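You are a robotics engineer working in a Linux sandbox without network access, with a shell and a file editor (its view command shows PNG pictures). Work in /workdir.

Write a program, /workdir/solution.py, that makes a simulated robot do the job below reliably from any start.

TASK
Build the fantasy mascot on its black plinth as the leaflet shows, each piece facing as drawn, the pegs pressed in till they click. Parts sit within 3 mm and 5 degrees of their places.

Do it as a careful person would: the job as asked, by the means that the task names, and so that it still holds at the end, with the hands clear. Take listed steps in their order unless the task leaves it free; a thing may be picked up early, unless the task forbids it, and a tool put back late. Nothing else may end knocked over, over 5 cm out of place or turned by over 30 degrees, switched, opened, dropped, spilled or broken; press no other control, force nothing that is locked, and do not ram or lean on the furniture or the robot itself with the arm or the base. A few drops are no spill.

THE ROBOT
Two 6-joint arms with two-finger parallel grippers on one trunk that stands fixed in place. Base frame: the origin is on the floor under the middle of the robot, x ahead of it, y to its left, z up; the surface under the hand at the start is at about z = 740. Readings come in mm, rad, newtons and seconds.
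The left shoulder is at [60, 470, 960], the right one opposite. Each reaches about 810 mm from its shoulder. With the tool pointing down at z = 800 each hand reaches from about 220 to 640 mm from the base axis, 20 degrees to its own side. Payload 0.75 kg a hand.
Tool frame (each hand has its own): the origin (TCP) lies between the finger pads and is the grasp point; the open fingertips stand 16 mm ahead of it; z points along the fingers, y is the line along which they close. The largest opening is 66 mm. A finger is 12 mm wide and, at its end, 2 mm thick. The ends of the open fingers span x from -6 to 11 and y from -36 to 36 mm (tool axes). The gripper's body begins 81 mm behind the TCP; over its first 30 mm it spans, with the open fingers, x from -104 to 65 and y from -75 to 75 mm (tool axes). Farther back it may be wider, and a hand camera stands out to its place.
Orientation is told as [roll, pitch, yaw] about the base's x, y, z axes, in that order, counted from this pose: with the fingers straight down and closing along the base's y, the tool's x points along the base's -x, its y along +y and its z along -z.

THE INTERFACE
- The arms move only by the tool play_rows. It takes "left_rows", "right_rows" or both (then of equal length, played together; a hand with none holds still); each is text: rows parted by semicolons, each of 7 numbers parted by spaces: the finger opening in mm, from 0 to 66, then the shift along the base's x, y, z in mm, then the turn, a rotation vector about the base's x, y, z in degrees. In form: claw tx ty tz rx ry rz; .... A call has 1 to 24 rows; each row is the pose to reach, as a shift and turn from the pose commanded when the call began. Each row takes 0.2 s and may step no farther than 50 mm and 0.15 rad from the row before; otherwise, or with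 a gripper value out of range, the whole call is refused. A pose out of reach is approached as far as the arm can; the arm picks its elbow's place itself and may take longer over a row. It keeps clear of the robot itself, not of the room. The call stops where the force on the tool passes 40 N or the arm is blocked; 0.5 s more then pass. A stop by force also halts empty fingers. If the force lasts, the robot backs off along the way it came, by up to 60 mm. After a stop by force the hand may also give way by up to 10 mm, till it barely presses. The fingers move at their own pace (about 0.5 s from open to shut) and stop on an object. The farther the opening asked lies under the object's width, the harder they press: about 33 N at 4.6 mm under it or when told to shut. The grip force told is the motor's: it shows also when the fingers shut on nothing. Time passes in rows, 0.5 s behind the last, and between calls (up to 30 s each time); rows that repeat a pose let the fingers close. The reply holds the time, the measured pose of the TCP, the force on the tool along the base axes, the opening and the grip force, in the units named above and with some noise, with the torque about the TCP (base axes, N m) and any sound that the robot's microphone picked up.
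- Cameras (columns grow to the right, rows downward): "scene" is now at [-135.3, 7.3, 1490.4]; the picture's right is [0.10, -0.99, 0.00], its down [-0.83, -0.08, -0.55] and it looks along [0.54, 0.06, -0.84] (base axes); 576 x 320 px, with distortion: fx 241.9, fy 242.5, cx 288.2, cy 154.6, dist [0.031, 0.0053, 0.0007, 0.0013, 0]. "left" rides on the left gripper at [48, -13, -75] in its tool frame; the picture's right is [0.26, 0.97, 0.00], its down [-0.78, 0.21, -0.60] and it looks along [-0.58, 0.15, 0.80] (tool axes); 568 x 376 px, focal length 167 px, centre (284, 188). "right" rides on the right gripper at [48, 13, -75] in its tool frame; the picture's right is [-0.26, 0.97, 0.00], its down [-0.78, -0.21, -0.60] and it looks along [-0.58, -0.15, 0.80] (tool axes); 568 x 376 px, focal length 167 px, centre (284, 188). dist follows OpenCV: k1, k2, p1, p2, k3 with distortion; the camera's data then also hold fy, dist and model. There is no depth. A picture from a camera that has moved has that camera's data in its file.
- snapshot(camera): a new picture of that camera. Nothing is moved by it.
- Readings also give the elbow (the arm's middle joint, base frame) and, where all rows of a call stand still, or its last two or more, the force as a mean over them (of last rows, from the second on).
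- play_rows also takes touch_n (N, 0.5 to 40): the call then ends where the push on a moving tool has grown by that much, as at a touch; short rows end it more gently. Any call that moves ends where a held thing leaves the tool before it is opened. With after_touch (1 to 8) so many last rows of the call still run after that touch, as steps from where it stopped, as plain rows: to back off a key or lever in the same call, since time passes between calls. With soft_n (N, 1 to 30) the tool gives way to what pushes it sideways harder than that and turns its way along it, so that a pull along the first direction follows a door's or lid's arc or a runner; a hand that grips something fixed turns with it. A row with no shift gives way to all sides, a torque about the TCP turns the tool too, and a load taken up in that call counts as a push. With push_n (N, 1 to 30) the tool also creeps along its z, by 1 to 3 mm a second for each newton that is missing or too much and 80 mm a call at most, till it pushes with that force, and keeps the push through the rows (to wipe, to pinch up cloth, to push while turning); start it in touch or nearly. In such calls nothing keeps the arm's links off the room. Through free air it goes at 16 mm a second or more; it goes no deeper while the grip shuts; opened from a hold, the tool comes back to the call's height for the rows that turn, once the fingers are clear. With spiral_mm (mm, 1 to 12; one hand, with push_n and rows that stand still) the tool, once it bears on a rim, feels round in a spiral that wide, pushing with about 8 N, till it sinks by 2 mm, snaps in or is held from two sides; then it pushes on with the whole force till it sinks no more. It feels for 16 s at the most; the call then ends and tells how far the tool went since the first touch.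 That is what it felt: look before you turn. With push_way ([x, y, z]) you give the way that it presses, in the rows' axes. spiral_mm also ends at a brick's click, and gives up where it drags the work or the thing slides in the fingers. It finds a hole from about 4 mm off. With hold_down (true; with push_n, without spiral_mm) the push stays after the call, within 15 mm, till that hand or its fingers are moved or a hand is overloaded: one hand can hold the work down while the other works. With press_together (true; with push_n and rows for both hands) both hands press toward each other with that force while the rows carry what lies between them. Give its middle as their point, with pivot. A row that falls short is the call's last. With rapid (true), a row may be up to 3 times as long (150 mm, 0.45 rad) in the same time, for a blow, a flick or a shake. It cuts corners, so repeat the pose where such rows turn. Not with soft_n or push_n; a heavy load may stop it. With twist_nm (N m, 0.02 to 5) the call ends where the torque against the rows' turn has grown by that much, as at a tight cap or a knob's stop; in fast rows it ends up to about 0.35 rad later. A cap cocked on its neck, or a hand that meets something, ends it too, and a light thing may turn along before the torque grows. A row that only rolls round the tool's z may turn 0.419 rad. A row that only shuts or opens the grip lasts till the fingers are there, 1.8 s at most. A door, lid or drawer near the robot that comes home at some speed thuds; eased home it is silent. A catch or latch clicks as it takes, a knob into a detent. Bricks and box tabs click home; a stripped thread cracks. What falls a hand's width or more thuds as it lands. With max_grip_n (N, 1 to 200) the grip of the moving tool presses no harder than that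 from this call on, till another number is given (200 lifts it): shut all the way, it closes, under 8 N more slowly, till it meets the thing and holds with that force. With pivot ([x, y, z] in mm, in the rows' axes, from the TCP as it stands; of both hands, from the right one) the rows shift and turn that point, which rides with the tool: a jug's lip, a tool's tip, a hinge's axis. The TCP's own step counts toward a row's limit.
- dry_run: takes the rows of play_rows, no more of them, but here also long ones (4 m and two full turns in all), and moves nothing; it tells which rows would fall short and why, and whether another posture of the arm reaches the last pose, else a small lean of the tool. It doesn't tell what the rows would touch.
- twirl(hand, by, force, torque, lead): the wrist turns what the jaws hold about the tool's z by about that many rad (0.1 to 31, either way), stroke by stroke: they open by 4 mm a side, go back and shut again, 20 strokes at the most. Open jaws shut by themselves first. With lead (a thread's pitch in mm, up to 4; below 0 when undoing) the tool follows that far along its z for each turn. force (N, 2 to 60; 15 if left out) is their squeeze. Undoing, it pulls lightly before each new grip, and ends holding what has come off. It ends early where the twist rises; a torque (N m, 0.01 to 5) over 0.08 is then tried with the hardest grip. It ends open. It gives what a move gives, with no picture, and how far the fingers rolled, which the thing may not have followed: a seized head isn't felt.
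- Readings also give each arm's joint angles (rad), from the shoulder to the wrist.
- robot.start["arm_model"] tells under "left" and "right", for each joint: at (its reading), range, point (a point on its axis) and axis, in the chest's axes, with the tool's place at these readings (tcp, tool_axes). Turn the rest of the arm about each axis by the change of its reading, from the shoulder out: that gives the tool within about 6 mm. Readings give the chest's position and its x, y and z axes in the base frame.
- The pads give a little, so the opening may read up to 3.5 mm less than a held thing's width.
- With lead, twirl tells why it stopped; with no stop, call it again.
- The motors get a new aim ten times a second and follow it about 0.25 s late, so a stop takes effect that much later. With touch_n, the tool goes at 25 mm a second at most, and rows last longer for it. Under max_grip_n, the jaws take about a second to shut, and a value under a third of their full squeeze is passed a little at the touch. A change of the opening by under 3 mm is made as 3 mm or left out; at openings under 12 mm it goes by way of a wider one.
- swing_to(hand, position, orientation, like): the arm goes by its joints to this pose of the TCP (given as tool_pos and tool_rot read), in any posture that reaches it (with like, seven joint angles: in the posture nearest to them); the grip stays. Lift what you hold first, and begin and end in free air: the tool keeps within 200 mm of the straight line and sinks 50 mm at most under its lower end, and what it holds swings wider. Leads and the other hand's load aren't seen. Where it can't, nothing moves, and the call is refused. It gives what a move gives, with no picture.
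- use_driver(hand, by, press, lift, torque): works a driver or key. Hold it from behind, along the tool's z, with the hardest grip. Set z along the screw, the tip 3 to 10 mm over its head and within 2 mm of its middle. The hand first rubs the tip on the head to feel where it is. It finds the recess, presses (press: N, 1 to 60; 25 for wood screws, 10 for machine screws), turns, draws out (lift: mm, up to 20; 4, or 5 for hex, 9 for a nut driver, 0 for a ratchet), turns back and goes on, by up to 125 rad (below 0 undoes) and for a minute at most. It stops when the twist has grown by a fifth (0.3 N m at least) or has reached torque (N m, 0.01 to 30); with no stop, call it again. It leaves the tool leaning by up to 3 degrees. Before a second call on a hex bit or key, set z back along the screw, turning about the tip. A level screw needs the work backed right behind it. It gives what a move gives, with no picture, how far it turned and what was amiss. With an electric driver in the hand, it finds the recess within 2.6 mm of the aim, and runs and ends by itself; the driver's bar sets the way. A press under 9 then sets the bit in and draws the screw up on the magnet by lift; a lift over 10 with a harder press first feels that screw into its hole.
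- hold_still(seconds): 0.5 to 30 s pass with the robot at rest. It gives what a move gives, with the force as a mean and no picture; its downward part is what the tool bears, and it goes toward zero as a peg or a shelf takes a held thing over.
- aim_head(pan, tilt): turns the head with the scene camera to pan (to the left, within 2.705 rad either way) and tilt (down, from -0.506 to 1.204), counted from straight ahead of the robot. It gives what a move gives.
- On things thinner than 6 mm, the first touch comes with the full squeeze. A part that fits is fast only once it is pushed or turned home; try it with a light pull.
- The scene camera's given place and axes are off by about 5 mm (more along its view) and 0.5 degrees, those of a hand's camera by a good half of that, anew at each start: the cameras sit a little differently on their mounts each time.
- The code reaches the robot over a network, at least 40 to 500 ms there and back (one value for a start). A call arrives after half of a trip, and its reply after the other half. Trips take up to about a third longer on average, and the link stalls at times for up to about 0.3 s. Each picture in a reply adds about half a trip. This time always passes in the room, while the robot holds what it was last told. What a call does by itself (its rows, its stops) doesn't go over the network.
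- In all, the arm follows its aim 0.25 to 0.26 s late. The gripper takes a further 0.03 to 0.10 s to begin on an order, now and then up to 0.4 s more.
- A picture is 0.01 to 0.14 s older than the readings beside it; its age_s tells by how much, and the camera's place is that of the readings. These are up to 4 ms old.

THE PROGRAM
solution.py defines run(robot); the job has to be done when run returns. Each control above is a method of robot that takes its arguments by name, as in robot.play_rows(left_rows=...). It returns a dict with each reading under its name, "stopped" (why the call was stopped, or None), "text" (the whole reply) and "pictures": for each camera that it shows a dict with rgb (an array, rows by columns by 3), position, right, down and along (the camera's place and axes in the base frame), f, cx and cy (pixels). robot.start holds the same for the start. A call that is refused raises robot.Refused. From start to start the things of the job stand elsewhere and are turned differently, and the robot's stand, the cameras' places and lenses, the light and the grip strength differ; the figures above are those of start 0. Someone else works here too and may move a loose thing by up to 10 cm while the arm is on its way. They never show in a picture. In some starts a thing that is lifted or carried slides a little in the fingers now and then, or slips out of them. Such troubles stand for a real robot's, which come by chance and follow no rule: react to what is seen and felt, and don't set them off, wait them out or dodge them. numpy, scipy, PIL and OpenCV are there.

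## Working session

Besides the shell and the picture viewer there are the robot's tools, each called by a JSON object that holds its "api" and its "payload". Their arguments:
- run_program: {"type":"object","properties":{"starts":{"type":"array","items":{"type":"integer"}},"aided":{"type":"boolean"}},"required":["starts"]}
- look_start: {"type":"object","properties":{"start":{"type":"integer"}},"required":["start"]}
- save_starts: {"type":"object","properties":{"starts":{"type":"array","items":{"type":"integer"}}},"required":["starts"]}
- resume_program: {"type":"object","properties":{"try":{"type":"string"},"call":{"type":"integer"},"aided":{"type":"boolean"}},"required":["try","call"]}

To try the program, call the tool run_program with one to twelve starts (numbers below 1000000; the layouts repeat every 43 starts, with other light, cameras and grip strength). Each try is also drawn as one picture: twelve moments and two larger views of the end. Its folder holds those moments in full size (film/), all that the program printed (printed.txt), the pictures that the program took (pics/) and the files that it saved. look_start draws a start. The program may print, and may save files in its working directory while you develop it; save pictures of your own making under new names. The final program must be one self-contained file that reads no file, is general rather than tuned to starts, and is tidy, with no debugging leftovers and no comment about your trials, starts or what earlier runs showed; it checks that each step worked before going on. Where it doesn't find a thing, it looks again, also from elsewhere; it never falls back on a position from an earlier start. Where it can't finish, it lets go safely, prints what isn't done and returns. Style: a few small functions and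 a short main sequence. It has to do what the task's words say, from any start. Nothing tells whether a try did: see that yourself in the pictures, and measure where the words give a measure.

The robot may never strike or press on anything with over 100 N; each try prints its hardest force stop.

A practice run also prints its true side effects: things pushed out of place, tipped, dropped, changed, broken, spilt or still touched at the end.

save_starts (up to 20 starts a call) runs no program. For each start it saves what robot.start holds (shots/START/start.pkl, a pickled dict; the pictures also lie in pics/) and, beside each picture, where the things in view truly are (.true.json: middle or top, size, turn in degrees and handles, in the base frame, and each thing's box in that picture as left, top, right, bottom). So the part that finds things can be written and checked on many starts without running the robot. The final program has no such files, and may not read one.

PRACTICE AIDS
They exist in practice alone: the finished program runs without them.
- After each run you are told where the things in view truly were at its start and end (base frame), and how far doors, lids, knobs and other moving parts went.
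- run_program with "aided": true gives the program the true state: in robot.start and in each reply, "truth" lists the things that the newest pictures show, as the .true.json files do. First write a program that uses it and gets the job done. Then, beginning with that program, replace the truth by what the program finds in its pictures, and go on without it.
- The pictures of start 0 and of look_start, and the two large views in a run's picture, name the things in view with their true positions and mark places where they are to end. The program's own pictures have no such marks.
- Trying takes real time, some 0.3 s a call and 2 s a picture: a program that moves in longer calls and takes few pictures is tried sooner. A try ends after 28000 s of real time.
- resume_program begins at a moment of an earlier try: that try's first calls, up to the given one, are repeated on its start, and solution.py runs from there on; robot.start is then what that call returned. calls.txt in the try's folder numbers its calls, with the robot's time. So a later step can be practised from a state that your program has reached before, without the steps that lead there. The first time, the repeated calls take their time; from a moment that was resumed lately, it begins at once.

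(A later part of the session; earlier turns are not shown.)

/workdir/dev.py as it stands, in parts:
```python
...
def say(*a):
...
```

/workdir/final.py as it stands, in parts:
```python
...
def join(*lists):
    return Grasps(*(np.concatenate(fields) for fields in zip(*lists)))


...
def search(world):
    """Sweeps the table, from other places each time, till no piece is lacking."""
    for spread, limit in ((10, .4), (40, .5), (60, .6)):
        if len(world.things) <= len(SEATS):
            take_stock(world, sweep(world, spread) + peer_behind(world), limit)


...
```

```bash
cd /workdir && cat src/r_free.py && grep -n "def " src/p_hands.py src/o_plan.py src/n_grasp.py src/k_move.py src/f_arm.py | cut -c1-150
```

```text
# ---------------------------------------------------------------- freeing a piece that is hard to get at

# The middles of the balls of 4 mm radius that stand for a fingertip.
TIP = np.array([[x, y, z] for x in (1.5, 6.5) for y, z in ((0, 13), (1, 6), (3, -2))])
# How far a rack is shifted to make room for a finger.
NUDGE = 25.


def dot(a, b):
    return (a * b).sum(-1, keepdims=True)


def pushers(arm, openings):
    """The middles of the balls that stand for a hand's fingertips and for what it holds, in the tool's frame."""
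    balls = TIP + np.multiply.outer(openings, [[0, .5, 0]])
    parts = [balls, balls * [1, -1, 1]]
    if arm.load:
        points, normals = cloud(arm.load.kind, 2.)[:2]
        points = points - 3.5 * unit(normals)
        points = points[np.unique(np.floor(points / [7, 7, 8] + .5), axis=0, return_index=True)[1]]
        parts.append(np.tile(apply(arm.grip, points), (len(openings), 1, 1)))
    return np.concatenate(parts, 1)


def attitudes_at(arm, places):
    """Random bearings, leans, rolls and openings for a hand at places, most of them leaning toward its shoulder."""
    bearings = np.arctan2(470 * arm.side - places[:, 1], 60 - places[:, 0]) + RANDOM.uniform(-1.46, 1.46, len(places)) ** 3
    return np.c_[bearings, RANDOM.uniform([0, -np.pi, -10], [1, np.pi, 50], (len(places), 3))]


def stroking(arm, rows, floor):
    """Rows of x, y, their shifts, bearing, lean, roll and opening as hands on the table, their balls and their strokes."""
    R = spin(2, rows[:, 4]) @ spin(1, rows[:, 5]) @ DOWN @ spin(2, rows[:, 6])
    openings = np.full(len(rows), arm.opening) if arm.load else rows[:, 7] * (rows[:, 7] > 14)
    balls = apply(pose(R), pushers(arm, openings))
    balls = np.take_along_axis(balls, balls[..., 2:].argsort(1), 1)
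    places = np.c_[rows[:, :2] - balls[:, :12, :2].mean(1), floor + 4 - balls[:, 0, 2]]
    hands = Grasps(pose(R, places), openings, 0 * openings, 0 * openings, 3 - 3 * np.cos(rows[:, 5]), 0 * places)
    return hands, balls + places[:, None], np.c_[rows[:, 2:4], np.zeros(len(rows))]


def slid(thing, balls, strokes):
    """The poses in which strokes of balls may leave a piece; what is not known is drawn by chance."""
    points, count = thing.points(1.), len(strokes)
    middle, tree, moves, riding = points.mean(0), cKDTree(points), pose(p=0 * strokes), np.zeros(count, bool)
    friction, radii = RANDOM.uniform(.15, .6, (count, 1)), RANDOM.uniform(.45, .9, (count, 1)) * norm(points[:, :2].std(0))
    balls = balls[:, :16] + RANDOM.normal(size=(count, 1, 3)) * [2, 2, .7]
    for share in np.linspace(0, 1, 45):
        tips = apply(inv(moves), balls + share * strokes[:, None])
        gaps, nearest = tree.query(tips, distance_upper_bound=4)
        i = np.flatnonzero((gaps.min(1) < 4) & ~riding)
        j = gaps[i].argmin(1)
        touches = points[nearest[i, j]]
        normals = unit(touches - tips[i, j]) * [1, 1, 0]
        riding[i], normals = norm(normals) < .45, unit(normals)
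        ways, swings = np.einsum('nij,ni->nj', moves[i, :3, :3], strokes[i]), np.cross(UP, touches - middle) / radii[i]
        sticking, tangents = ways - swings * dot(swings, ways) / (1 + dot(swings, swings)), np.cross(UP, normals)
        slants = dot(sticking, tangents) / np.maximum(dot(sticking, normals), .1)
        forces = normals + tangents * np.clip(slants, -friction[i], friction[i])
        forces *= (4 - gaps[i, j, None]) / np.maximum(dot(forces + swings * dot(swings, forces), normals), .5)
        moves[i] = moves[i] @ shift(*middle) @ step_pose(np.c_[forces, UP * dot(swings, forces) / radii[i]]) @ shift(*-middle)
    return moves @ thing.T


def hardship(world, obstacles, thing, source=pinches_of):
    """The drawback of the better ways to lift a piece."""
    costs = [liftable(obstacles, arm, thing, source(thing.kind), 60).cost for arm in world.arms]
    return np.sort(np.r_[np.concatenate(costs), 30, 30, 30])[:3] @ [.7, .2, .1]


def outlook(world, obstacles, thing):
    """A measure for poses of a piece: the drawback of the way that is left to one from which it is easy to lift."""
    moves = upright(RANDOM.normal(size=(1200, 3)) * [1, 1, .02] * RANDOM.uniform(20, 80, (1200, 1)), 0)
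    goals = shift(*thing.middle) @ moves @ shift(*-thing.middle) @ thing.T
    goals = goals[room_at(obstacles, thing.kind, goals, 3) > 2][:250]
    drawbacks = [hardship(world, obstacles, Thing(thing.kind, T), grasps_of) for T in goals]
    marks, room = RANDOM.choice(cloud(thing.kind, 4.)[0], 25), room_at(obstacles, thing.kind, thing.T, 2)

    def drawback(poses):
        ways = cdist(*(apply(T, marks).reshape(-1, 75) / 5 for T in (poses, goals)))
        places = apply(poses, middle_of(thing.kind))
        jam = np.clip(room - room_at(obstacles, thing.kind, poses, 2), 0, 6)
        far = np.maximum(remoteness(places) - 660, 0)
        return (ways / 5 + drawbacks).min(1, initial=60) + (far / 20) ** 2 + (jam / 1.5) ** 2 + 2 * peril(places)
    return drawback


def weigh_pushes(world, arm, thing, rows, drawback):
    """The best of rows that tell pushes, their drawbacks, and by how much they are likely to lessen that of the piece."""
    floor, now = floor_of(thing), drawback(thing.T[None])
    before, after = Obstacles(world, [arm.load]), Obstacles(world, [arm.load, thing])
    hands, balls, strokes = stroking(arm, rows, floor)
    stages = [hands._replace(G=pose(p=share * strokes) @ hands.G) for share in (0, .5, 1)]
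    costs, gains = hands.cost + sum(strain(arm, stage, pose(), floor - 6) for stage in stages[::2]), np.zeros(len(rows))
    i = cheapest(costs + RANDOM.uniform(0, 30, len(rows)), 20000)
    n = [np.isfinite(costs).sum()]  # DEV
    for obstacles, moves in ((before, 0 * strokes), (before, -15 * hands.G[:, :3, 2]),
                             *[(after, strokes * k / 6) for k in (6, 3, 5, 4, 2, 1)]):
        moved = balls[i] + moves[i, None]
        i = i[obstacles.gaps(np.concatenate([moved, np.full_like(moved[..., :1], 4)], 2), 2, 0) > .5]
    i = i[:3000]
    n.append(len(i))  # DEV
    for repeats, kept in ((1, 600), (3, 100), (12, 25)):
        if len(i):
            many = np.repeat(i, repeats)
            ends = slid(thing, balls[many], strokes[many])
            found = now - drawback(ends) - 5 * (norm(ends[:, :3, 3] - thing.T[:3, 3]) < 3)
            gains[i] = np.maximum(found, found / 2).reshape(-1, repeats).mean(1)
            i = i[cheapest(costs[i] / 5 - gains[i], kept)]
        if len(i) and repeats == 1:
            for stage, obstacles in zip(stages, (before, after, after)):
                costs[i] += crowding(obstacles, arm, stage.take(i), pose(), floor)[0]
            i = i[np.isfinite(costs[i])]
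            n.append(len(i))  # DEV
    say('    weigh', arm.name, np.array(n), now, gains[i[:2]], costs[i[:2]], rows[i[:1]].round(1))  # DEV
    return rows[i], now + costs[i] / 5 - gains[i], gains[i]


def plan_pushes(world, thing, arms):
    """Ways to push a piece toward a better place, each as its drawback, the piece and the deed."""
    drawback, plans, count = outlook(world, Obstacles(world, [thing, arms[0].load]), thing), [], 50000
    for arm in arms:
        ways = spin(2, RANDOM.uniform(-np.pi, np.pi, count))[:, 0, :2]
        starts = RANDOM.choice(thing.points(), count)[:, :2] - ways * RANDOM.uniform(10, 45, (count, 1))
        rows = np.c_[starts, ways * RANDOM.uniform(25, 85, (count, 1)), attitudes_at(arm, starts)]
        rows, costs, gains = weigh_pushes(world, arm, thing, rows, drawback)
        for spread in (1, .6, .3):
            if len(rows):
                changes = RANDOM.normal(size=(1500, 8)) * [6, 6, 12, 12, .2, .1, .3, 6] * spread
                rows, costs, gains = weigh_pushes(world, arm, thing, np.r_[rows, RANDOM.choice(rows, 1500) + changes], drawback)
        for i in np.flatnonzero(gains > 1)[:1]:
            deed = partial(push, world, arm, thing, *stroking(arm, rows[[i]], floor_of(thing)))
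            plans.append((min(5 + costs[i], 18 + costs[i] / 20), thing, deed))
    return plans


def clear_hands(world, keep=False):
    """Lets go of what stands in the mascot, lays down or keeps what is carried, and takes the hands out of the way."""
    for arm in sorted(world.arms, key=lambda arm: arm.load is not None):
        with suppress(Trouble):
            if arm.load and (arm.load.seated or arm.load is arm.other.load):
                release(world, arm)
            elif arm.load:
                glide(arm, shift(z=RISE) @ arm.tool, pace=.3)
        with suppress(Trouble):
            if arm.load and not (keep and arm.opening > 1.5):
                lay_down(world, arm)
        with suppress(Trouble):
            travel(world, arm, home(arm))


def views_of(world, place, distances):
    views, free = [], [arm for arm in world.arms if not arm.load]
    for _ in range(3):
        sights = [unit(place - view.C[:3, 3]) for view in views]
        view = look_at(world, free, place, distances, sights) or look_at(world, world.arms, place, distances, sights)
        views += [view] if view else []
    return views


def find_again(world, thing):
    """Looks for a loose piece where it was last, then round that place, then all over the table."""
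    views = views_of(world, np.r_[thing.middle[:2], min(thing.middle[2], DECK)], (170, 230))
    if lowest_of(thing)[2] > DECK + 5 or not match(thing, views, (1.2, .004), (4, .1), *leeway(None, thing)):
        world.things = [other for other in world.things if other is not thing]
        take_stock(world, views)
        if lacking(world, thing.kind):
            search(world)


def stroke_table(world, arm, thing, hand, stroke):
    """Lowers the fingertips, or what they hold, onto the table beside a piece and strokes along it."""
    come_to(world, arm, thing, hand._replace(G=inv(thing.T) @ hand.G), floor_of(thing))
    for _ in range(2):
        steer(arm, hand.G[0] @ shift(z=-14), .4)
    glide(arm, hand.G[0], shift(z=-3) @ hand.G[0], pace=.15)
    T = shift(z=arm.tool[2, 3] - hand.G[0, 2, 3]) @ hand.G[0]
    say('  touch', (arm.tool - hand.G[0])[:3, 3].round(1), arm.force)  # DEV
    glide(arm, T, shift(*stroke) @ T, pace=.15)
    say('  stroked', (arm.tool - T)[:3, 3].round(1), arm.force)  # DEV
    back = shift(*-5 * unit(stroke)) @ arm.tool
    glide(arm, back, back @ shift(z=-BACK), pace=.3)


def push(world, arm, thing, hands, balls, strokes):
    racks = racks_at(world, thing)
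    stroke_table(world, arm, thing, hands, strokes[0])
    thing.T = slid(thing, balls, strokes)[0]
    outcome = thing.T  # DEV
    if arm.load:
        fit_load(arm, [snapshot(world, arm.name)])
    for k in {*racks, *racks_at(world, thing)}:
        find_rack(world, k)
    find_again(world, thing)
    now = min(loose_of(world, thing.kind), key=lambda other: norm(other.middle - thing.middle), default=thing)  # DEV
    say('  PUSHED', strokes[0].round(), hands.width, 'expected', describe(Thing(thing.kind, outcome)), 'got', describe(now))  # DEV


def riders_of(world, k):
    """The pieces that stand in or on a rack."""
    return [thing for thing in world.things[1:] if beyond(sides_of(world.racks[k]), lowest_of(thing)) < -5]


def find_rack(world, k):
    """Measures anew where a rack stands; the pieces in it go along."""
    rack, riders = world.racks[k], riders_of(world, k)
    views, before = views_of(world, rack.mean(0), (250, 330)), rack_pose(rack)
    if len(views) > 1:
        images, sides = [wood_image(view) for view in views], norm(rack[0] - rack[[1, 3]])
        world.racks[k] = settle_rack(views, images, before[:3, 3], sides, place_of(before)[2], 32)
    say('  RACK', change(before, rack_pose(world.racks[k])), len(views), len(riders))  # DEV
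    for rider in riders:
        rider.T = rack_pose(world.racks[k]) @ inv(before) @ rider.T


def racks_at(world, thing):
    """The numbers of the racks that a piece lies against, or nearly."""
    return [k for k, rack in enumerate(world.racks) if beyond(sides_of(rack), thing.points(4.)).min() < 15]


def nudge(world, arm, thing, k, hand, stroke):
    """Shifts a rack a little away from a piece."""
    try:
        stroke_table(world, arm, thing, hand, stroke)
    finally:
        find_rack(world, k)
    find_again(world, thing)


def weigh_nudges(world, k, obstacles, foot, inward, contacts):
    """How a rack moves if it is pushed inward at points of its side, and the drawbacks of that."""
    rack, middle = world.racks[k], world.racks[k].mean(0)
    levers = (middle - contacts) @ np.cross(UP, inward)
    swings = levers / (.3 * norm(rack[0] - middle) ** 2)
    ways = NUDGE / (1 + swings * levers)
    moves = pose(spin(2, swings * ways), middle + np.outer(ways, inward)) @ shift(*-middle)
    rim = np.linspace(rack, np.roll(rack, 1, 0), 40).reshape(-1, 3) - 16 * UP
    strays = norm(apply(moves, rack) - world.berths[k]).mean(1)
    return moves, (short_of(obstacles.gaps(placed(moves, np.c_[rim, np.full(len(rim), 3)]), 3), 3, -8, 3)
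                   + short_of(-beyond(sides_of(rack), contacts + 20 * inward), 20, 8, 9)
                   + short_of((apply(moves, foot) - foot) @ inward, 22, 10, 6) + np.where(strays < 32, 0, np.inf))


def facing_rack(arm, contacts, inward):
    """Random poses of the shut hand a little above the table, just short of points of a rack's side."""
    hands = stroking(arm, np.c_[contacts[:, :2], 0 * contacts[:, :2], attitudes_at(arm, contacts) * [1, .7, 1, 0]], TABLE + 9)[0]
    balls = placed(hands.G, hand_balls(0.))
    leads = ((balls[..., :3] - contacts[0]) @ inward + balls[..., 3]).max(1, where=balls[..., 2] < DECK + 3, initial=0)
    return hands._replace(G=pose(p=-np.outer(leads + 6, inward)) @ hands.G)


def plan_nudges(world, thing, k):
    """Ways to shift a rack away from a piece that lies against it, or to clear the rack's way first."""
    side = max(sides_of(world.racks[k]), key=lambda plane: plane @ [*thing.middle, 1])
    inward, apart, floor, plans = -side[:3], side @ [*thing.middle, 1], floor_of(thing), []
    foot, stroke, riders = thing.middle + apart * inward, (NUDGE + 6) * inward, riders_of(world, k)
    contacts = foot + np.outer(RANDOM.uniform(-110, 110, 3000), np.cross(UP, inward))
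    around, after = Obstacles(world, riders), Obstacles(world, [thing])
    del around.solids[k]
    moves, drawbacks = weigh_nudges(world, k, around, foot, inward, contacts)
    for arm in world.arms:
        hands = facing_rack(arm, contacts, inward)
        costs = drawbacks + hands.cost + sum(strain(arm, hands, T, floor - 6) / 3 for T in (pose(), shift(*stroke)))
        chosen = cheapest(costs + RANDOM.uniform(0, 5, len(costs)), 400)
        for obstacles, share in ((Obstacles(world), 0), (around, .4), (around, 1))[:3 * len(chosen)]:
            costs[chosen] += crowding(obstacles, arm, hands.take(chosen), shift(*share * stroke), floor)[0]
        for i in chosen[cheapest(costs[chosen], 1)]:
            after.solids[k], expected = world.blocks()[k] @ inv(moves[i]), apply(moves[i], world.racks[k])
            shoved = [other for other in world.things[1:] if other not in riders + [thing] and not other.seated
                      and beyond(sides_of(expected), other.points(4.)).min() < 3]
            cost = 9 + costs[i] / 3 + min(hardship(world, after, thing), 12)
            plans.append((cost + 3 * len(shoved), thing, partial(nudge, world, arm, thing, k, hands.take([i]), stroke)))
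            plans += [plan for other in shoved for plan in plan_asides(world, other, cost)]
    return plans


def set_aside(world, arm, thing, grasp):
    pick(world, thing, arm, grasp)
    lay_down(world, arm)


def plan_asides(world, thing, drawback):
    """Ways to set a piece down elsewhere, each as its drawback, the piece and the deed."""
    options = {arm: liftable(Obstacles(world, [thing]), arm, thing, pinches_of(thing.kind), 200) for arm in world.arms}
    return [(grasps.cost[i] + drawback, thing, partial(set_aside, world, arm, thing, grasps.take([i])))
            for arm, grasps in options.items() for i in cheapest(grasps.cost, 1)]


def remoteness(places):
    """How far places are from the nearer shoulder."""
    return np.hypot(places[..., 0] - 60, np.abs(places[..., 1]) - 470)


def rake(world, arm, thing, leg, grasp, goal):
    """Draws a piece nearer with a leg that is held by its upper end."""
    origin = leg.T
    pick(world, leg, arm, grasp)
    arm = bring(world, arm, goal, [], 0)
    for count in range(7):
        thing = min(loose_of(world, thing.kind), key=lambda other: norm(other.middle - thing.middle), default=thing)
        wanted = hardship(world, Obstacles(world, [thing, leg]), thing) > 4
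        plans = plan_pushes(world, thing, [arm]) if wanted else []
        if not plans:
            break
        plans[0][2]()
    lay_down(world, bring(world, arm, origin, [], 0))
    find_again(world, leg)
    if not count:
        raise Trouble('there is no way to draw the %s nearer' % thing.kind)


def plan_rakes(world, thing, drawback):
    """Ways to get a leg into a grasp that reaches far toward a piece, each as its drawback, the piece and the deed."""
    shoulder = np.array([60, np.copysign(470, thing.middle[1]), TABLE + 15])
    out = unit((thing.middle - shoulder) * [1, 1, 0])
    goal = pose(spin(2, np.arctan2(-out[1], -out[0])) @ spin(1, .95), shoulder + 765 * out)
    return [(drawback + cost / 10, leg, partial(rake, world, arm, thing, leg, grasp, goal))
            for leg in loose_of(world, 'front leg') + loose_of(world, 'hind leg') if leg is not thing
            for cost, arm, grasp, _ in plan_picks(world, leg, goal)[:1] if cost < 25]


def best_move(world, thing, misses):
    """The best way to make a piece easier to get at: setting it or a neighbour aside, or pushing it."""
    plans = [(np.inf, thing, None)] + plan_asides(world, thing, 5 + 3 * misses)
    if min(plan[0] for plan in plans) > 10:
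        if lowest_of(thing)[2] < TABLE + 8 and not in_rack(world, lowest_of(thing)):
            plans += plan_pushes(world, thing, world.arms)
            plans += [plan for k in racks_at(world, thing) for plan in plan_nudges(world, thing, k)]
            plans += plan_rakes(world, thing, 14 + 2 * misses) if remoteness(thing.middle) > 675 else []
        for other in world.things[1:]:
            apart = norm((other.middle - thing.middle)[:2])
            if other is not thing and not other.seated and apart < 130:
                rest = hardship(world, Obstacles(world, [thing, other]), thing)
                plans += plan_asides(world, other, min(3 + rest, 11 + apart / 6))
    return min(plans, key=lambda plan: plan[0])


def hardest_piece(world, kind):
    """Of the pieces of a kind, the one that will be hardest to get at when its turn comes, and how hard."""
    step = next(step for step in STEPS if any(seat.kind == kind for seat in step))
    earlier = [seat.kind for seat in SEATS[:SEATS.index(step[0])]] + [kind]
    obstacles = Obstacles(world, [thing for thing in world.things if thing.kind in earlier],
                          coming=blueprint(world)[:SEATS.index(step[-1])])
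    found = [(thing, hardship(world, obstacles, thing, grasps_of))
             for thing in loose_of(world, kind) if not in_rack(world, lowest_of(thing))]
    return max(found, key=lambda pair: pair[1], default=(None, 0))


def clear_site(world):
    """Moves the pieces that are hard to get at, while the mascot is not yet in the way."""
    for kind in dict.fromkeys(seat.kind for seat in SEATS):
        misses = 0
        for _ in range(14):
            thing, later = hardest_piece(world, kind)
            cost, moved, deed = best_move(world, thing, misses) if later > 7 else (np.inf, None, None)
            say('SITE', describe(thing), later, cost, deed and (deed.func.__name__, deed.args[1].name, moved.kind)) if later > 7 else 0  # DEV
            if cost > later:
                break
            try:
                deed()
            except (Trouble, ValueError):
                trouble_dump(world, sys.exc_info()[1])  # DEV
                misses += 1
                clear_hands(world)
                with suppress(Trouble, ValueError):
                    find_again(world, moved)
src/p_hands.py:4:def set_claw(arm, opening):
src/p_hands.py:9:def steer(arm, T, pace=.3):
src/p_hands.py:15:def take_hold(arm, thing, grasp):
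src/p_hands.py:17:    def error(back):
src/p_hands.py:42:def let_go(arm, opening):
src/p_hands.py:48:def held(arm):
src/p_hands.py:53:def holder_of(world):
src/p_hands.py:57:def both_views(world):
src/p_hands.py:61:def matched(result, limit):
src/p_hands.py:65:def match(thing, views, sway, spread, pivot, scatter, holder=None):
src/p_hands.py:88:def leeway(arm, thing):
src/p_hands.py:95:def sways(views, arm):
src/p_hands.py:100:def fit_load(arm, views):
src/p_hands.py:108:def come_to(world, arm, thing, grasp, floor=None):
src/p_hands.py:117:def come_to_loose(world, arm, thing, grasp):
src/p_hands.py:124:def grain(view, grid, racked):
src/p_hands.py:131:def draw_out(world, arm):
src/p_hands.py:150:def pick(world, thing, arm, grasp):
src/p_hands.py:160:def meeting(world, giver, grasp):
src/p_hands.py:176:def hand_over(world, giver, grasp, postures):
src/p_hands.py:191:def bring(world, arm, goal, tried, doubt):
src/p_hands.py:218:def room_at(obstacles, kind, poses, limit):
src/p_hands.py:222:def sequel(world, obstacles, kind, poses):
src/p_hands.py:232:def lay_down(world, arm):
src/o_plan.py:24:def host_of(world, seat):
src/o_plan.py:28:def goal_of(world, seat):
src/o_plan.py:32:def blueprint(world):
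src/o_plan.py:41:def short_of(value, plenty, least, scale):
src/o_plan.py:46:def cheapest(costs, count):
src/o_plan.py:51:def strain(arm, grasps, T, floor=TABLE):
src/o_plan.py:61:def crowding(obstacles, arm, grasps, T, floor=None):
src/o_plan.py:78:def leverage(kind, grasps):
src/o_plan.py:86:def seatable(obstacles, arm, kind, grasps, goal, count):
src/o_plan.py:92:def liftable(obstacles, arm, thing, grasps, count):
src/o_plan.py:99:def clash(givers, takers):
src/o_plan.py:101:    def fingers(grasps):
src/o_plan.py:115:def takers(obstacles, arm, kind, goal, hand_overs):
src/o_plan.py:124:def passed_on(grasps, following):
src/o_plan.py:128:def join(*lists):
src/o_plan.py:132:def lowest_of(thing):
src/o_plan.py:137:def in_rack(world, points):
src/o_plan.py:142:def floor_of(thing):
src/o_plan.py:148:def unlike(grasps, tried):
src/o_plan.py:154:def plan_picks(world, thing, goal, tried=()):
src/n_grasp.py:14:    def take(self, chosen):
src/n_grasp.py:17:    def plus(self, cost):
src/n_grasp.py:20:    def varied(self, count):
src/n_grasp.py:30:def fingertips(places):
src/n_grasp.py:38:def stations(kind):
src/n_grasp.py:55:def pad_spots(margin):
src/n_grasp.py:62:def relief(points, cell, places):
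src/n_grasp.py:73:def unsteadiness(kind, points, width):
src/n_grasp.py:80:def grasps_of(kind):
src/n_grasp.py:114:def about_pads(turns):
src/n_grasp.py:119:def pinches_of(kind):
src/k_move.py:4:def placed(T, balls):
src/k_move.py:10:def padded_hand(opening):
src/k_move.py:17:def forearm_balls(side, q):
src/k_move.py:24:def trunk_gap(arm, q, opening):
src/k_move.py:33:def piece_balls(kind):
src/k_move.py:39:def ball_skins(balls):
src/k_move.py:51:    def __init__(self, world, without=(), arms=(), coming=()):
src/k_move.py:60:    def gaps(self, balls, limit, table=TABLE):
src/k_move.py:72:    def room(self, arm, q, limit=25):
src/k_move.py:82:def effort(q, other):
src/k_move.py:87:def peril(places):
src/k_move.py:93:def subdivided(ways):
src/k_move.py:98:def carrying(arm, ways):
src/k_move.py:111:def route(obstacles, arm, goal):
src/k_move.py:138:def lead(side, q, motion):
src/k_move.py:150:def resting_aim(arm, q):
src/k_move.py:154:def aims_along(arm, way, pace=1.):
src/k_move.py:163:def check_hold(arm):
src/k_move.py:168:def follow(ways, pace=1., still=False, **options):
src/k_move.py:185:def straight(arm, *poses):
src/k_move.py:198:def glide(arm, *poses, pace=.5, still=False, **options):
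src/k_move.py:202:def home(arm):
src/k_move.py:209:def arm_balls(arm, q):
src/k_move.py:213:def between(balls, others):
src/k_move.py:217:def make_room(world, arm, *postures):
src/k_move.py:224:def free_way(world, arm, goal):
src/k_move.py:237:def travel(world, arm, goal, still=False):
src/k_move.py:251:def viewpoints(obstacles, arm, target, distances, lowest=.5, count=1500, room=18):
src/k_move.py:263:def look_at(world, arms, target, distances, sights=()):
src/f_arm.py:15:    def __init__(self, world, name):
src/f_arm.py:23:    def note(self, reply):
src/f_arm.py:29:    def note_pose(self, T):
src/f_arm.py:38:    def q(self):
src/f_arm.py:42:    def tool(self):
src/f_arm.py:46:    def lens(self):
src/f_arm.py:49:    def pose_at(self, q):
src/f_arm.py:52:    def joints_for(self, T):
src/f_arm.py:55:    def rows(self, aims):
src/f_arm.py:61:    def resync(self):
src/f_arm.py:72:def row_steps(side, way, pace=1.):
src/f_arm.py:83:def cut_short(reply):
src/f_arm.py:87:def play(aims, rest=1, **options):
```

```bash
cd /workdir && sed -n 1,122p src/p_hands.py && sed -n 150,217p src/p_hands.py && sed -n 76,98p src/o_plan.py && sed -n 146,175p src/o_plan.py; grep -n "THIN_PEGGED\|^SPOTS" -A1 src/*.py | cut -c1-200
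```

```text
# ---------------------------------------------------------------- picking up and handing over


def set_claw(arm, opening):
    arm.claw = float(opening)
    play({arm: [arm.aim]})


def steer(arm, T, pace=.3):
    """Moves the tool to a pose, and learns from what is left of the error."""
    glide(arm, T, pace=pace, still=True)
    arm.trim = arm.trim + min(.35, 2 / norm(T[:3, 3] - arm.tool[:3, 3])) * (arm.joints_for(T) - arm.q)


def take_hold(arm, thing, grasp):
    """Goes in from the pose behind a grasp and shuts the fingers on the piece."""
    def error(back):
        return norm(apply(inv(thing.T @ grasp.G[0]), arm.tool[:3, 3]) + back * UP)

    for _ in range(4):
        steer(arm, thing.T @ grasp.G[0] @ shift(z=-10), .4)
        if error(10) < 1.2:
            break
    for _ in range(2):
        glide(arm, thing.T @ grasp.G[0], pace=.2, still=True)
        say('  at grasp', change(thing.T @ grasp.G[0], arm.tool), arm.force)  # DEV
        if error(0) < 1.3:
            break
    else:
        play({arm: [resting_aim(arm, arm.q)]})
    opening, grip = arm.claw, inv(arm.tool) @ thing.T
    if error(0) < 7:
        set_claw(arm, 0)
    say('  shut', thing.kind, arm.opening, grasp.width)  # DEV
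    if arm.claw or not max(grasp.width[0] - 7, 2) < arm.opening < grasp.width[0] + 6:
        let_go(arm, opening)
        raise Trouble('the fingers missed the %s' % thing.kind)
    grip[1, 3] += grasp.G[0, :3, 1] @ (inv(grip)[:3, 3] - grasp.G[0, :3, 3])
    arm.load, arm.grip, arm.grasp = thing, about_pads(.8 * grasp.skew[0]) @ grip, grasp


def let_go(arm, opening):
    arm.load = None
    set_claw(arm, opening)
    glide(arm, arm.tool @ shift(z=-12), arm.tool @ shift(z=-BACK), pace=.3)


def held(arm):
    """The grasp that a hand has now."""
    return arm.grasp._replace(G=inv(arm.grip)[None], cost=np.zeros(1))


def holder_of(world):
    return next((arm for arm in world.arms if arm.load), None)


def both_views(world):
    return [snapshot(world, name) for name in SIDES]


def matched(result, limit):
    return (result.misfit < limit) & (result.pixels > 60)


def match(thing, views, sway, spread, pivot, scatter, holder=None):
    """Fits a thing to views. If that fails, poses scattered about a pivot are tried. Tells whether it matches."""
    start, fronts = thing.T, [view.front([thing]) for view in views]
    result = fit([[thing]], views, [spread], (3, 2, 1.4, 1.4, 1, 1, .7), sway, fronts, holder)
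    say('  match', thing.kind, result.misfit, result.pixels, change(inv(pivot) @ start, inv(pivot) @ thing.T))  # DEV
    if matched(result, .4):
        return True
    steps = RANDOM.uniform(-1, 1, (40, 6)) * scatter
    if holder and result.pixels[0] > 600:
        steps = np.r_[steps, np.kron([[-.75], [-.5], [-.25], [.25], [.5], [.75]], np.eye(6)[[3, 5]]), steps[:12] * [.5, 1, .5, 12, .5, 12]]
    moves = pivot @ step_pose(steps) @ inv(pivot)
    trials = [Thing(thing.kind, T) for T in (thing.T, start, *moves @ start)]
    for grains, kept in (((3, 3, 2), 8), ((2, 1.4, 1.4), 2), ((1, 1, 1, .7, .7), 1)):
        results = [fit([[trial]], views, [(6, np.minimum(5 * np.array(spread[1]), .2))], grains, sway, fronts, holder)
                   for trial in trials]
        seen = np.array([result.pixels[0] for result in results])
        order = np.argsort([result.misfit[0] for result in results] + (seen < .4 * np.median(seen)))
        trials, result = [trials[i] for i in order[:kept]], results[order[0]]
    say('  wide match', result.misfit, seen, change(inv(pivot) @ start, inv(pivot) @ trials[0].T))  # DEV
    thing.T = trials[0].T if matched(result, .45) else start
    return thing.T is not start


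def leeway(arm, thing):
    """About what, and how far, a piece may have shifted and turned in a hand or on its own."""
    if arm:
        return arm.tool @ shift(PAD_MIDDLE, 0, 8), [10, 1, 10, .05, .6, .05]
    return shift(*thing.middle), [8, 8, 1, .03, .03, .3]


def sways(views, arm):
    """How far the cameras may be off, if one hand's camera is taken to be right."""
    return [(.3, .002) if view.arm is arm else (2.5, .007) if arm else (1.5, .005) for view in views]


def fit_load(arm, views):
    """Measures how a piece sits in a hand, where it may have slid or swung."""
    check_hold(arm)
    found = match(arm.load, views, sways(views, arm), (2.5, .1), *leeway(arm, arm.load), arm)
    arm.grip = inv(arm.tool) @ arm.load.T
    return found


def come_to(world, arm, thing, grasp, floor=None):
    """Takes a hand to the pose behind a grasp."""
    if not arm.load:
        arm.claw = crowding(Obstacles(world, [thing]), arm, grasp, thing.T, floor)[1][0]
    q = arm.joints_for(thing.T @ grasp.G[0] @ pose(p=np.outer([-BACK, 0], UP)))
    make_room(world, arm, *q)
    travel(world, arm, q[0])


def come_to_loose(world, arm, thing, grasp):
    """Comes to a piece on the table, and measures from there how it lies."""
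    come_to(world, arm, thing, grasp, floor_of(thing))
    if not match(thing, [snapshot(world, arm.name)], (.3, .001), (2, .04), *leeway(None, thing)):
        raise Trouble('the %s is not where it was' % thing.kind)

def pick(world, thing, arm, grasp):
    racked = in_rack(world, lowest_of(thing))
    come_to_loose(world, arm, thing, grasp)
    take_hold(arm, thing, grasp)
    if racked:
        draw_out(world, arm)
    glide(arm, shift(z=RISE - 20 * racked) @ arm.tool, pace=.25)
    fit_load(arm, [snapshot(world, arm.name)])


def meeting(world, giver, grasp):
    """Joint angles of both arms for a hand-over, the taker's still behind its grasp; None if there are none."""
    taker, count = giver.other, 6000
    tools = pose(Rotation.random(count, RANDOM).as_matrix(), RANDOM.uniform([290, -190, 810], [520, 190, 1020], (count, 3)))
    back = pose(p=np.outer([0, -BACK], UP))[:, None]
    a, b = giver.joints_for(tools @ back), taker.joints_for(tools @ giver.grip @ grasp.G[0] @ back)
    costs = short_of(np.minimum(slack(a), slack(b)).min(0), .35, .08, .1) + 1.5 * peril(tools[:, :3, 3]) + (
        effort(a[0], giver.q) + effort(b[1], taker.q)) / 12
    obstacles = Obstacles(world, [giver.load])
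    for i in cheapest(costs, 80):
        ours, theirs = arm_balls(giver, a[0, i]), arm_balls(taker, b[0, i])
        if (min(obstacles.room(giver, a[:, i]).min(), obstacles.room(taker, b[:, i]).min()) > 24
                and min(between(ours[-6:], theirs), between(ours, theirs[-6:])) > 30):
            return a[0, i], b[1, i]


def hand_over(world, giver, grasp, postures):
    taker, thing = giver.other, giver.load
    make_room(world, giver, postures[0])
    travel(world, giver, postures[0], still=True)
    taker.claw = min(grasp.passage[0] + 12, 66)
    travel(world, taker, postures[1], still=True)
    views = both_views(world)
    fit_load(giver, views)
    fit([[thing]], views, [(2, .02)], (1, .7, .7), sways(views, taker))
    take_hold(taker, thing, grasp)
    let_go(giver, np.clip(giver.grasp.passage[0] + 10, 12, 66))
    taker.note_pose(chain(taker.side, taker.reading)[0])
    fit_load(taker, both_views(world))


def bring(world, arm, goal, tried, doubt):
    """Hands the held piece over till it is in a grasp that can seat it. Returns the arm that has it then.

    The doubt is a drawback of the grasp that it is in at first.
    """
    for hand_overs in (2, 1, 1, 0):
        obstacles, kind = Obstacles(world, [arm.load]), arm.load.kind
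        stay = seatable(obstacles, arm, kind, held(arm), goal, 1).cost.min(initial=np.inf) + doubt * (hand_overs == 2)
        say('  stay', stay)  # DEV
        if stay < HAND_OVER + 1.5 or stay < np.inf and not hand_overs:
            return arm
        options = unlike(takers(obstacles, arm.other, kind, goal, hand_overs), tried)
        costs = clash(held(arm), options)[0] + options.cost
        say('  options', np.sort(costs)[:4])  # DEV
        for i in np.argsort(costs)[:min((costs < stay - 1).sum(), 8)]:
            postures = meeting(world, arm, options.take([i]))
            if postures:
                tried.append(options.G[i])
                hand_over(world, arm, options.take([i]), postures)
                arm = arm.other
                break
        else:
            if stay < np.inf:
                return arm
    raise Trouble('no grasp can seat the %s' % kind)




def leverage(kind, grasps):
    """The drawback of pressing a piece in from beside its joint, from far above it, or where the fingers slide."""
    lever = apply(grasps.G, np.array([PAD_MIDDLE, 0, 8])) - JOINTS.get(kind, 0)
    aside, above = norm(lever[:, :2]), lever[:, 2] + 8
    return (aside / 22) ** 2 + (np.maximum(aside - .3 * above, 0) / 10) ** 2 + (above / 80) ** 2 + (
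        np.clip(.15 - grasps.wedge, 0, .4) / .2) ** 2


def seatable(obstacles, arm, kind, grasps, goal, count):
    """Those grasps in which an arm can seat a piece, with the drawbacks of that added."""
    grasps = grasps.plus(strain(arm, grasps, goal) + leverage(kind, grasps)).varied(count)
    return grasps.plus(crowding(obstacles, arm, grasps, goal)[0]) if len(grasps.cost) else grasps


def liftable(obstacles, arm, thing, grasps, count):
    """Those grasps in which an arm can lift a piece, with the drawbacks of that added."""
    floor = floor_of(thing)
    grasps = grasps.plus(strain(arm, grasps, thing.T, floor)).varied(count)
    return grasps.plus(crowding(obstacles, arm, grasps, thing.T, floor)[0]) if len(grasps.cost) else grasps




def unlike(grasps, tried):
    """The grasps with a drawback for being like ones that were tried."""
    return grasps.plus(sum(np.exp(-norm(grasps.G[:, :3, 3] - G[:3, 3]) ** 2 / 200 - norm(grasps.G[:, :3, 2] - G[:3, 2]) ** 2)
                           * 3 * (grasps.G[:, :3, 1] @ G[:3, 1]) ** 2 for G in tried) + 0 * grasps.cost)


def plan_picks(world, thing, goal, tried=()):
    """Ways to pick a piece up, each as its drawback, the arm and the grasp."""
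    obstacles, floor, plans = Obstacles(world, [thing]), floor_of(thing), []
    for hand_overs, arm in product((0, 1, 2), world.arms):
        if min([plan[0] for plan in plans], default=np.inf) < hand_overs * HAND_OVER + 1.5:
            break
        grasps = grasps_of(thing.kind)
        grasps = unlike(grasps.plus(2 * grasps.cost * in_rack(world, lowest_of(thing))), tried)
        grasps = grasps.plus(strain(arm, grasps, thing.T, floor))
        if hand_overs == 0:
            grasps = seatable(obstacles, arm, thing.kind, grasps, goal, 200)
        grasps = grasps.varied(200)
        if len(grasps.cost):
            grasps = grasps.plus(crowding(obstacles, arm, grasps, thing.T, floor)[0]).varied(30)
        if hand_overs and len(grasps.cost):
            grasps = passed_on(grasps, takers(obstacles, arm.other, thing.kind, goal, hand_overs))
        plans += [(grasps.cost[i], arm, grasps.take([i]), hand_overs) for i in np.argsort(grasps.cost)[:4]]
    return sorted(plans, key=lambda plan: plan[0])
src/o_plan.py:19:THIN_PEGGED = ('spine', 'flame', 'horn', 'ear')
src/o_plan.py-20-# Where the fingertips may press on top of a piece.
src/o_plan.py:21:SPOTS = {'body': [(-44, 0), (42, 0), (0, 0)], 'head': [(16.4, 0)]}
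src/o_plan.py-22-
--
src/s_main.py:214:        if step[0].kind.endswith(THIN_PEGGED):
src/s_main.py-215-            done = SEATS[:SEATS.index(step[-1]) + 1]
src/s_main.py:216:            straighten(world, [seat for seat in done if seat.host == step[0].host and seat.kind.endswith(THIN_PEGGED)])
src/s_main.py-217-
```

```bash
cd /workdir && cat > t.py <<'E'
import re,glob
# presses without a click: height before, last misfit, and what followed
for f in sorted(glob.glob('runs/05[0-5]_start*/say.txt')):
    L=open(f).read().split('\n'); seen=None; mis=None; kind=None
    for i,l in enumerate(L):
        if ' PLAN ' in l: kind=' '.join(l.split('PLAN ')[1].split('(')[0].split())
        m=re.search(r'measure \[\s*([\d.]+)',l)
        if m: mis=float(m.group(1))
        m=re.search(r'seen (True|False) \[([^\]]*)\]',l)
        if m: seen=(m.group(1),float(m.group(2).split()[2]),mis)
        if 'PRESSED' in l and seen:
            nxt=[x for x in L[i+1:i+60] if ' SEAT ' in x or 'TROUBLE' in x][:1]
            ok=bool(nxt) and ' True' in nxt[0]
            if kind!='body' and (not ok or seen[2]>.33 or (l.strip().endswith(' 0') and seen[1]>7)):
                print(f[5:17],kind,seen,'click',l.split()[-1],'moved',re.findall(r'\[([^\]]*)\]',l)[2].split()[-1],'->',ok)
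            seen=None
E
python3 t.py; grep -h "PLAN spine\|ANEW.* w 1[0-9] p 1[0-3]" runs/05[345]*/say.txt | grep -o "y \[[^]]*\]" | tr -d '-' | tr -s ' ' | sed 's/\[ /[/; s/ \]/]/' | sort | uniq -c | sort -rn | head; ./lg 055_start382 1300 1835 "PLAN|SEAT|ANEW" 30 170; ./lg 054_start342 0 9999 "spine|ANEW" 100 170 | grep "PLAN\|SEAT\|ANEW" | grep -A14 -m1 "PLAN spine"
```

```text
053_start245 head ('True', 1.43, 0.43) click 1 moved -1.2 -> True
053_start245 left ear ('True', 4.548, 0.466) click 1 moved -1.6 -> True
053_start300 spine ('True', 0.765, 0.348) click 1 moved -1. -> True
053_start300 head ('True', 1.432, 0.371) click 1 moved -1.6 -> True
053_start300 right horn ('True', 6.286, 0.292) click 1 moved -0.9 -> False
053_start300 right wing ('True', 4.224, 0.402) click 0 moved -1.4 -> True
053_start301 left ear ('True', 1.054, 0.407) click 1 moved -2.7 -> True
053_start301 right wing ('True', 5.198, 0.388) click 1 moved -1.7 -> True
053_start304 spine ('True', 1.86, 0.425) click 1 moved -0.8 -> True
053_start304 head ('True', 1.53, 0.385) click 0 moved -0.1 -> True
053_start304 right wing ('True', 3.204, 0.333) click 1 moved -1.6 -> True
054_start326 spine ('True', 2.172, 0.38) click 1 moved -1. -> True
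054_start326 head ('True', 2.127, 0.337) click 0 moved -0.2 -> True
054_start326 left ear ('True', 1.911, 0.445) click 1 moved -1.5 -> True
054_start326 left wing ('True', 3.19, 0.331) click 1 moved -1. -> True
054_start335 hind leg ('True', 3.007, 0.359) click 1 moved -1. -> True
054_start335 spine ('True', 3.95, 0.386) click 1 moved -0.8 -> True
054_start335 spine ('True', 8.01, 0.216) click 0 moved -1.7 -> True
054_start335 spine ('True', 4.617, 0.354) click 1 moved -1.7 -> True
054_start335 right ear ('True', 3.238, 0.344) click 1 moved -0.6 -> True
054_start335 right wing ('True', 0.87, 0.331) click 1 moved -1.3 -> True
054_start341 spine ('True', 1.466, 0.339) click 1 moved -0.9 -> True
054_start342 head ('True', 2.408, 0.341) click 1 moved -1.5 -> True
054_start342 left ear ('True', 1.089, 0.438) click 1 moved -1.3 -> True
054_start346 right wing ('True', 4.315, 0.445) click 1 moved -0.9 -> True
055_start382 hind leg ('True', 1.597, 0.334) click 1 moved -1.3 -> True
055_start382 spine ('True', 1.397, 0.387) click 1 moved -3.1 -> True
055_start382 spine ('True', 1.616, 0.34) click 1 moved -1.4 -> True
055_start382 spine ('True', 3.254, 0.414) click 0 moved -0.4 -> True
055_start382 head ('True', 0.906, 0.374) click 1 moved -1.1 -> True
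055_start382 right ear ('True', 7.976, 0.32) click 0 moved -7.3 -> True
055_start382 left wing ('True', 2.067, 0.363) click 1 moved -2. -> True
055_start382 right wing ('True', 1.593, 0.36) click 1 moved -1.8 -> True
055_start383 front leg ('True', 1.268, 0.365) click 0 moved -2.2 -> True
055_start383 head ('True', 1.528, 0.39) click 0 moved -0.1 -> True
055_start383 right horn ('True', 1.206, 0.331) click 1 moved -1.4 -> True
055_start383 left horn ('True', 1.724, 0.349) click 1 moved -6. -> True
055_start383 left wing ('True', 1.933, 0.353) click 1 moved -1. -> True
055_start383 right wing ('True', 11.424, 0.445) click 0 moved -0.5 -> False
055_start384 hind leg ('True', 1.051, 0.334) click 1 moved -1.1 -> True
055_start384 spine ('True', 9.362, 0.34) click 0 moved -2.4 -> True
055_start384 flame ('True', 3.185, 0.441) click 1 moved -1.7 -> True
055_start384 left horn ('True', 1.39, 0.357) click 1 moved -0.7 -> True
055_start384 right wing ('True', 1.711, 0.351) click 1 moved -1.2 -> True
055_start385 spine ('True', -8.926, 0.361) click 1 moved -6.9 -> True
055_start385 neck ('True', 1.242, 0.346) click 1 moved -1.6 -> True
055_start385 head ('True', 1.301, 0.377) click 0 moved -0.1 -> True
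055_start385 right ear ('True', 1.202, 0.341) click 0 moved -6.8 -> True
055_start385 right wing ('True', 1.825, 0.366) click 1 moved -0.9 -> True
055_start386 head ('True', 1.822, 0.381) click 1 moved -1. -> True
055_start386 right wing ('True', 1.49, 0.436) click 1 moved -1.6 -> True
055_start387 head ('True', 1.751, 0.44) click 0 moved -1.3 -> True
055_start387 right wing ('True', 6.301, 0.403) click 1 moved -1.1 -> True
    102 y [0. 1. 0.]
      5 y [0.66 0.71 0.25]
      1 y [1. 0. 0.]
      1 y [0.97 0.26 0.]
      1 y [0.97 0. 0.26]
[1322 571] SEAT body clicks 0 True [0.5 -0.7 -0.9] mm [0.4 -0.4 0.3] deg [1. -0.7 85.9]
[1322 579] PLAN spine (8.5, 0, 39) right 0 burden 0.0 cost 0.8 at [9. 0. 16.] z [0.81 -0. -0.59] y [0. -1. 0.] w 7 p 9 wedge 0.06 spine [293.1 -458. 772.7] yaw 86 tilt 2 
[1406 588] SEAT spine clicks 1 True [-0.4 -0.5 -0.1] mm [-0.7 0.2 -2.4] deg [8.1 -0.5 38.9]
[1406 596] PLAN spine (27.5, 0, 39.6) right 0 burden 0.2 cost 2.1 at [8. -0. 14.] z [0.63 -0. -0.78] y [0. 1. -0.] w 8 p 9 wedge 0.03 spine [295.4 -326.2 771.5] yaw 87 ti
[1486 607] SEAT spine clicks 1 True [-0.5 -0.1 -0.1] mm [1.4 -1.5 -1.6] deg [27. -0.1 39.5]
[1486 613] PLAN spine (-29.5, 0, 34.6) right 0 burden 0.9 cost 1.9 at [9. -0. 15.] z [0.71 -0. -0.71] y [0. 1. 0.] w 8 p 9 wedge 0.05 spine [296.4 -284.6 771.6] yaw -90 t
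[1572 623] SEAT spine clicks 1 True [-0.3 -0.1 -0. ] mm [-0.1 -0.2 2.2] deg [-29.8 -0.1 34.6]
[1572 627] PLAN spine (-10.5, 0, 37.4) right 0 burden 0.0 cost 3.5 at [5. 0. 18.] z [0.63 -0. -0.78] y [0. -1. 0.] w 8 p 9 wedge 0.04 spine [294.7 -417.4 773.9] yaw -91 t
[1679 644] SEAT spine clicks 1 True [-0.1 -0.1 -0. ] mm [0.6 -0.2 -1.1] deg [-10.6 -0.1 37.4]
[1679 645] PLAN spine (46.5, 0, 36.3) right 0 burden 0.0 cost 4.3 at [-0. 0. 9.] z [-0.26 0. -0.97] y [0. 1. -0.] w 9 p 9 wedge -0.03 spine [297. -372. 773.8] yaw 1 tilt 
[1760 656] SEAT spine clicks 0 True [-0.1 0.4 1.1] mm [1.2 0. -0.3] deg [46.4 0.4 37.4]
[1760 657] ANEW left cost 3.6 at [4. -0. 20.] z [-0.73 0.68 0. ] y [0.66 0.71 -0.25] w 11 p 13 wedge 0.24
[1782 659] SEAT spine clicks 0 True [-0.2 0.3 0.8] mm [-0.2 -1.1 -1.2] deg [46.3 0.3 37.1]
[1782 660] ANEW left cost 4.4 at [0. 0. 21.] z [-0.99 0. 0.1 ] y [-0. -1. -0.] w 8 p 9 wedge 0.08
[1821 664] SEAT spine clicks 1 True [2. 0.5 -0.7] mm [0.8 -1.3 -2.2] deg [48.5 0.5 35.6]
[1833 669] ANEW right cost 1.7 at [2. 0. 18.] z [-0.5 0. -0.87] y [0. -1. -0.] w 9 p 9 wedge 0.08
[1262 305] PLAN spine (8.5, 0, 39) right 0 burden 1.6 cost 3.4 at [-5. 0. 12.] z [-0.87 0. -0.5 ] y [0. -1. -0.] w 8 p 9 wedge -0.03 spine [344.5 -224. 772.5] yaw -88 til
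[1299 315] PLAN spine (8.5, 0, 39) left 0 burden 2.2 cost 3.8 at [6. 0. 9.] z [0.5 -0. -0.87] y [0. -1. 0.] w 8 p 9 wedge -0.03 spine [342. -92.3 772.3] yaw -87 tilt 1 lo
[1391 322] SEAT spine clicks 0 True [-0.1 0.3 1.1] mm [0.6 0.1 1.1] deg [8.4 0.3 40.1]
[1391 323] ANEW left cost 2.2 at [1. 7. 12.] z [-0.13 0.87 -0.48] y [-0.97 0. 0.26] w 14 p 16 wedge 0.21
[1417 325] SEAT spine clicks 0 True [0.1 -0.1 1. ] mm [-0.3 -0.4 0.6] deg [8.6 -0.1 40. ]
[1417 326] ANEW left cost 3.3 at [8. 6. 21.] z [0.54 0.84 0.07] y [-0.81 0.5 0.31] w 11 p 14 wedge 0.27
[1446 327] SEAT spine clicks 1 True [0.4 0.6 0.5] mm [-0.2 -1. 1.8] deg [8.9 0.6 39.5]
[1446 340] PLAN spine (27.5, 0, 39.6) right 0 burden 0.4 cost 4.3 at [-2. 0. 20.] z [-0.83 0. -0.56] y [0. -1. -0.] w 8 p 9 wedge 0.10 spine [345.6 -223.9 772.1] yaw -88 
[1484 350] PLAN spine (27.5, 0, 39.6) right 0 burden 2.1 cost 6.1 at [-1. 0. 10.] z [-0.5 0. -0.87] y [0. 1. 0.] w 9 p 9 wedge -0.06 spine [345.9 -265. 772.5] yaw 91 tilt
[1565 356] SEAT spine clicks 1 True [-0.1 0.3 0. ] mm [0.9 -0.3 -1.1] deg [27.4 0.3 39.6]
[1565 366] PLAN spine (-10.5, 0, 37.4) right 0 burden 0.4 cost 4.1 at [-4. 0. 11.] z [-0.71 0. -0.71] y [0. -1. -0.] w 8 p 9 wedge -0.05 spine [344.9 -178.9 772.3] yaw 1 
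[1608 375] PLAN spine (-10.5, 0, 37.4) right 0 burden 2.6 cost 6.2 at [-2. 0. 20.] z [-0.83 0. -0.56] y [0. -1. -0.] w 8 p 9 wedge 0.10 spine [345.7 -221.9 772. ] yaw -89
[1684 382] SEAT spine clicks 1 True [-0. -0. -0.1] mm [-0.2 -0.3 -0.2] deg [-10.5 -0. 37.3]
[1684 389] PLAN spine (-29.5, 0, 34.6) right 0 burden 0.0 cost 5.0 at [1. 0. 18.] z [-0.59 0. -0.81] y [0. 1. -0.] w 9 p 9 wedge 0.07 spine [344.9 -176.2 772.3] yaw 0 til
[1778 397] SEAT spine clicks 1 True [0. -0.3 0.1] mm [-0.6 -0.6 -0.3] deg [-29.5 -0.3 34.7]
```

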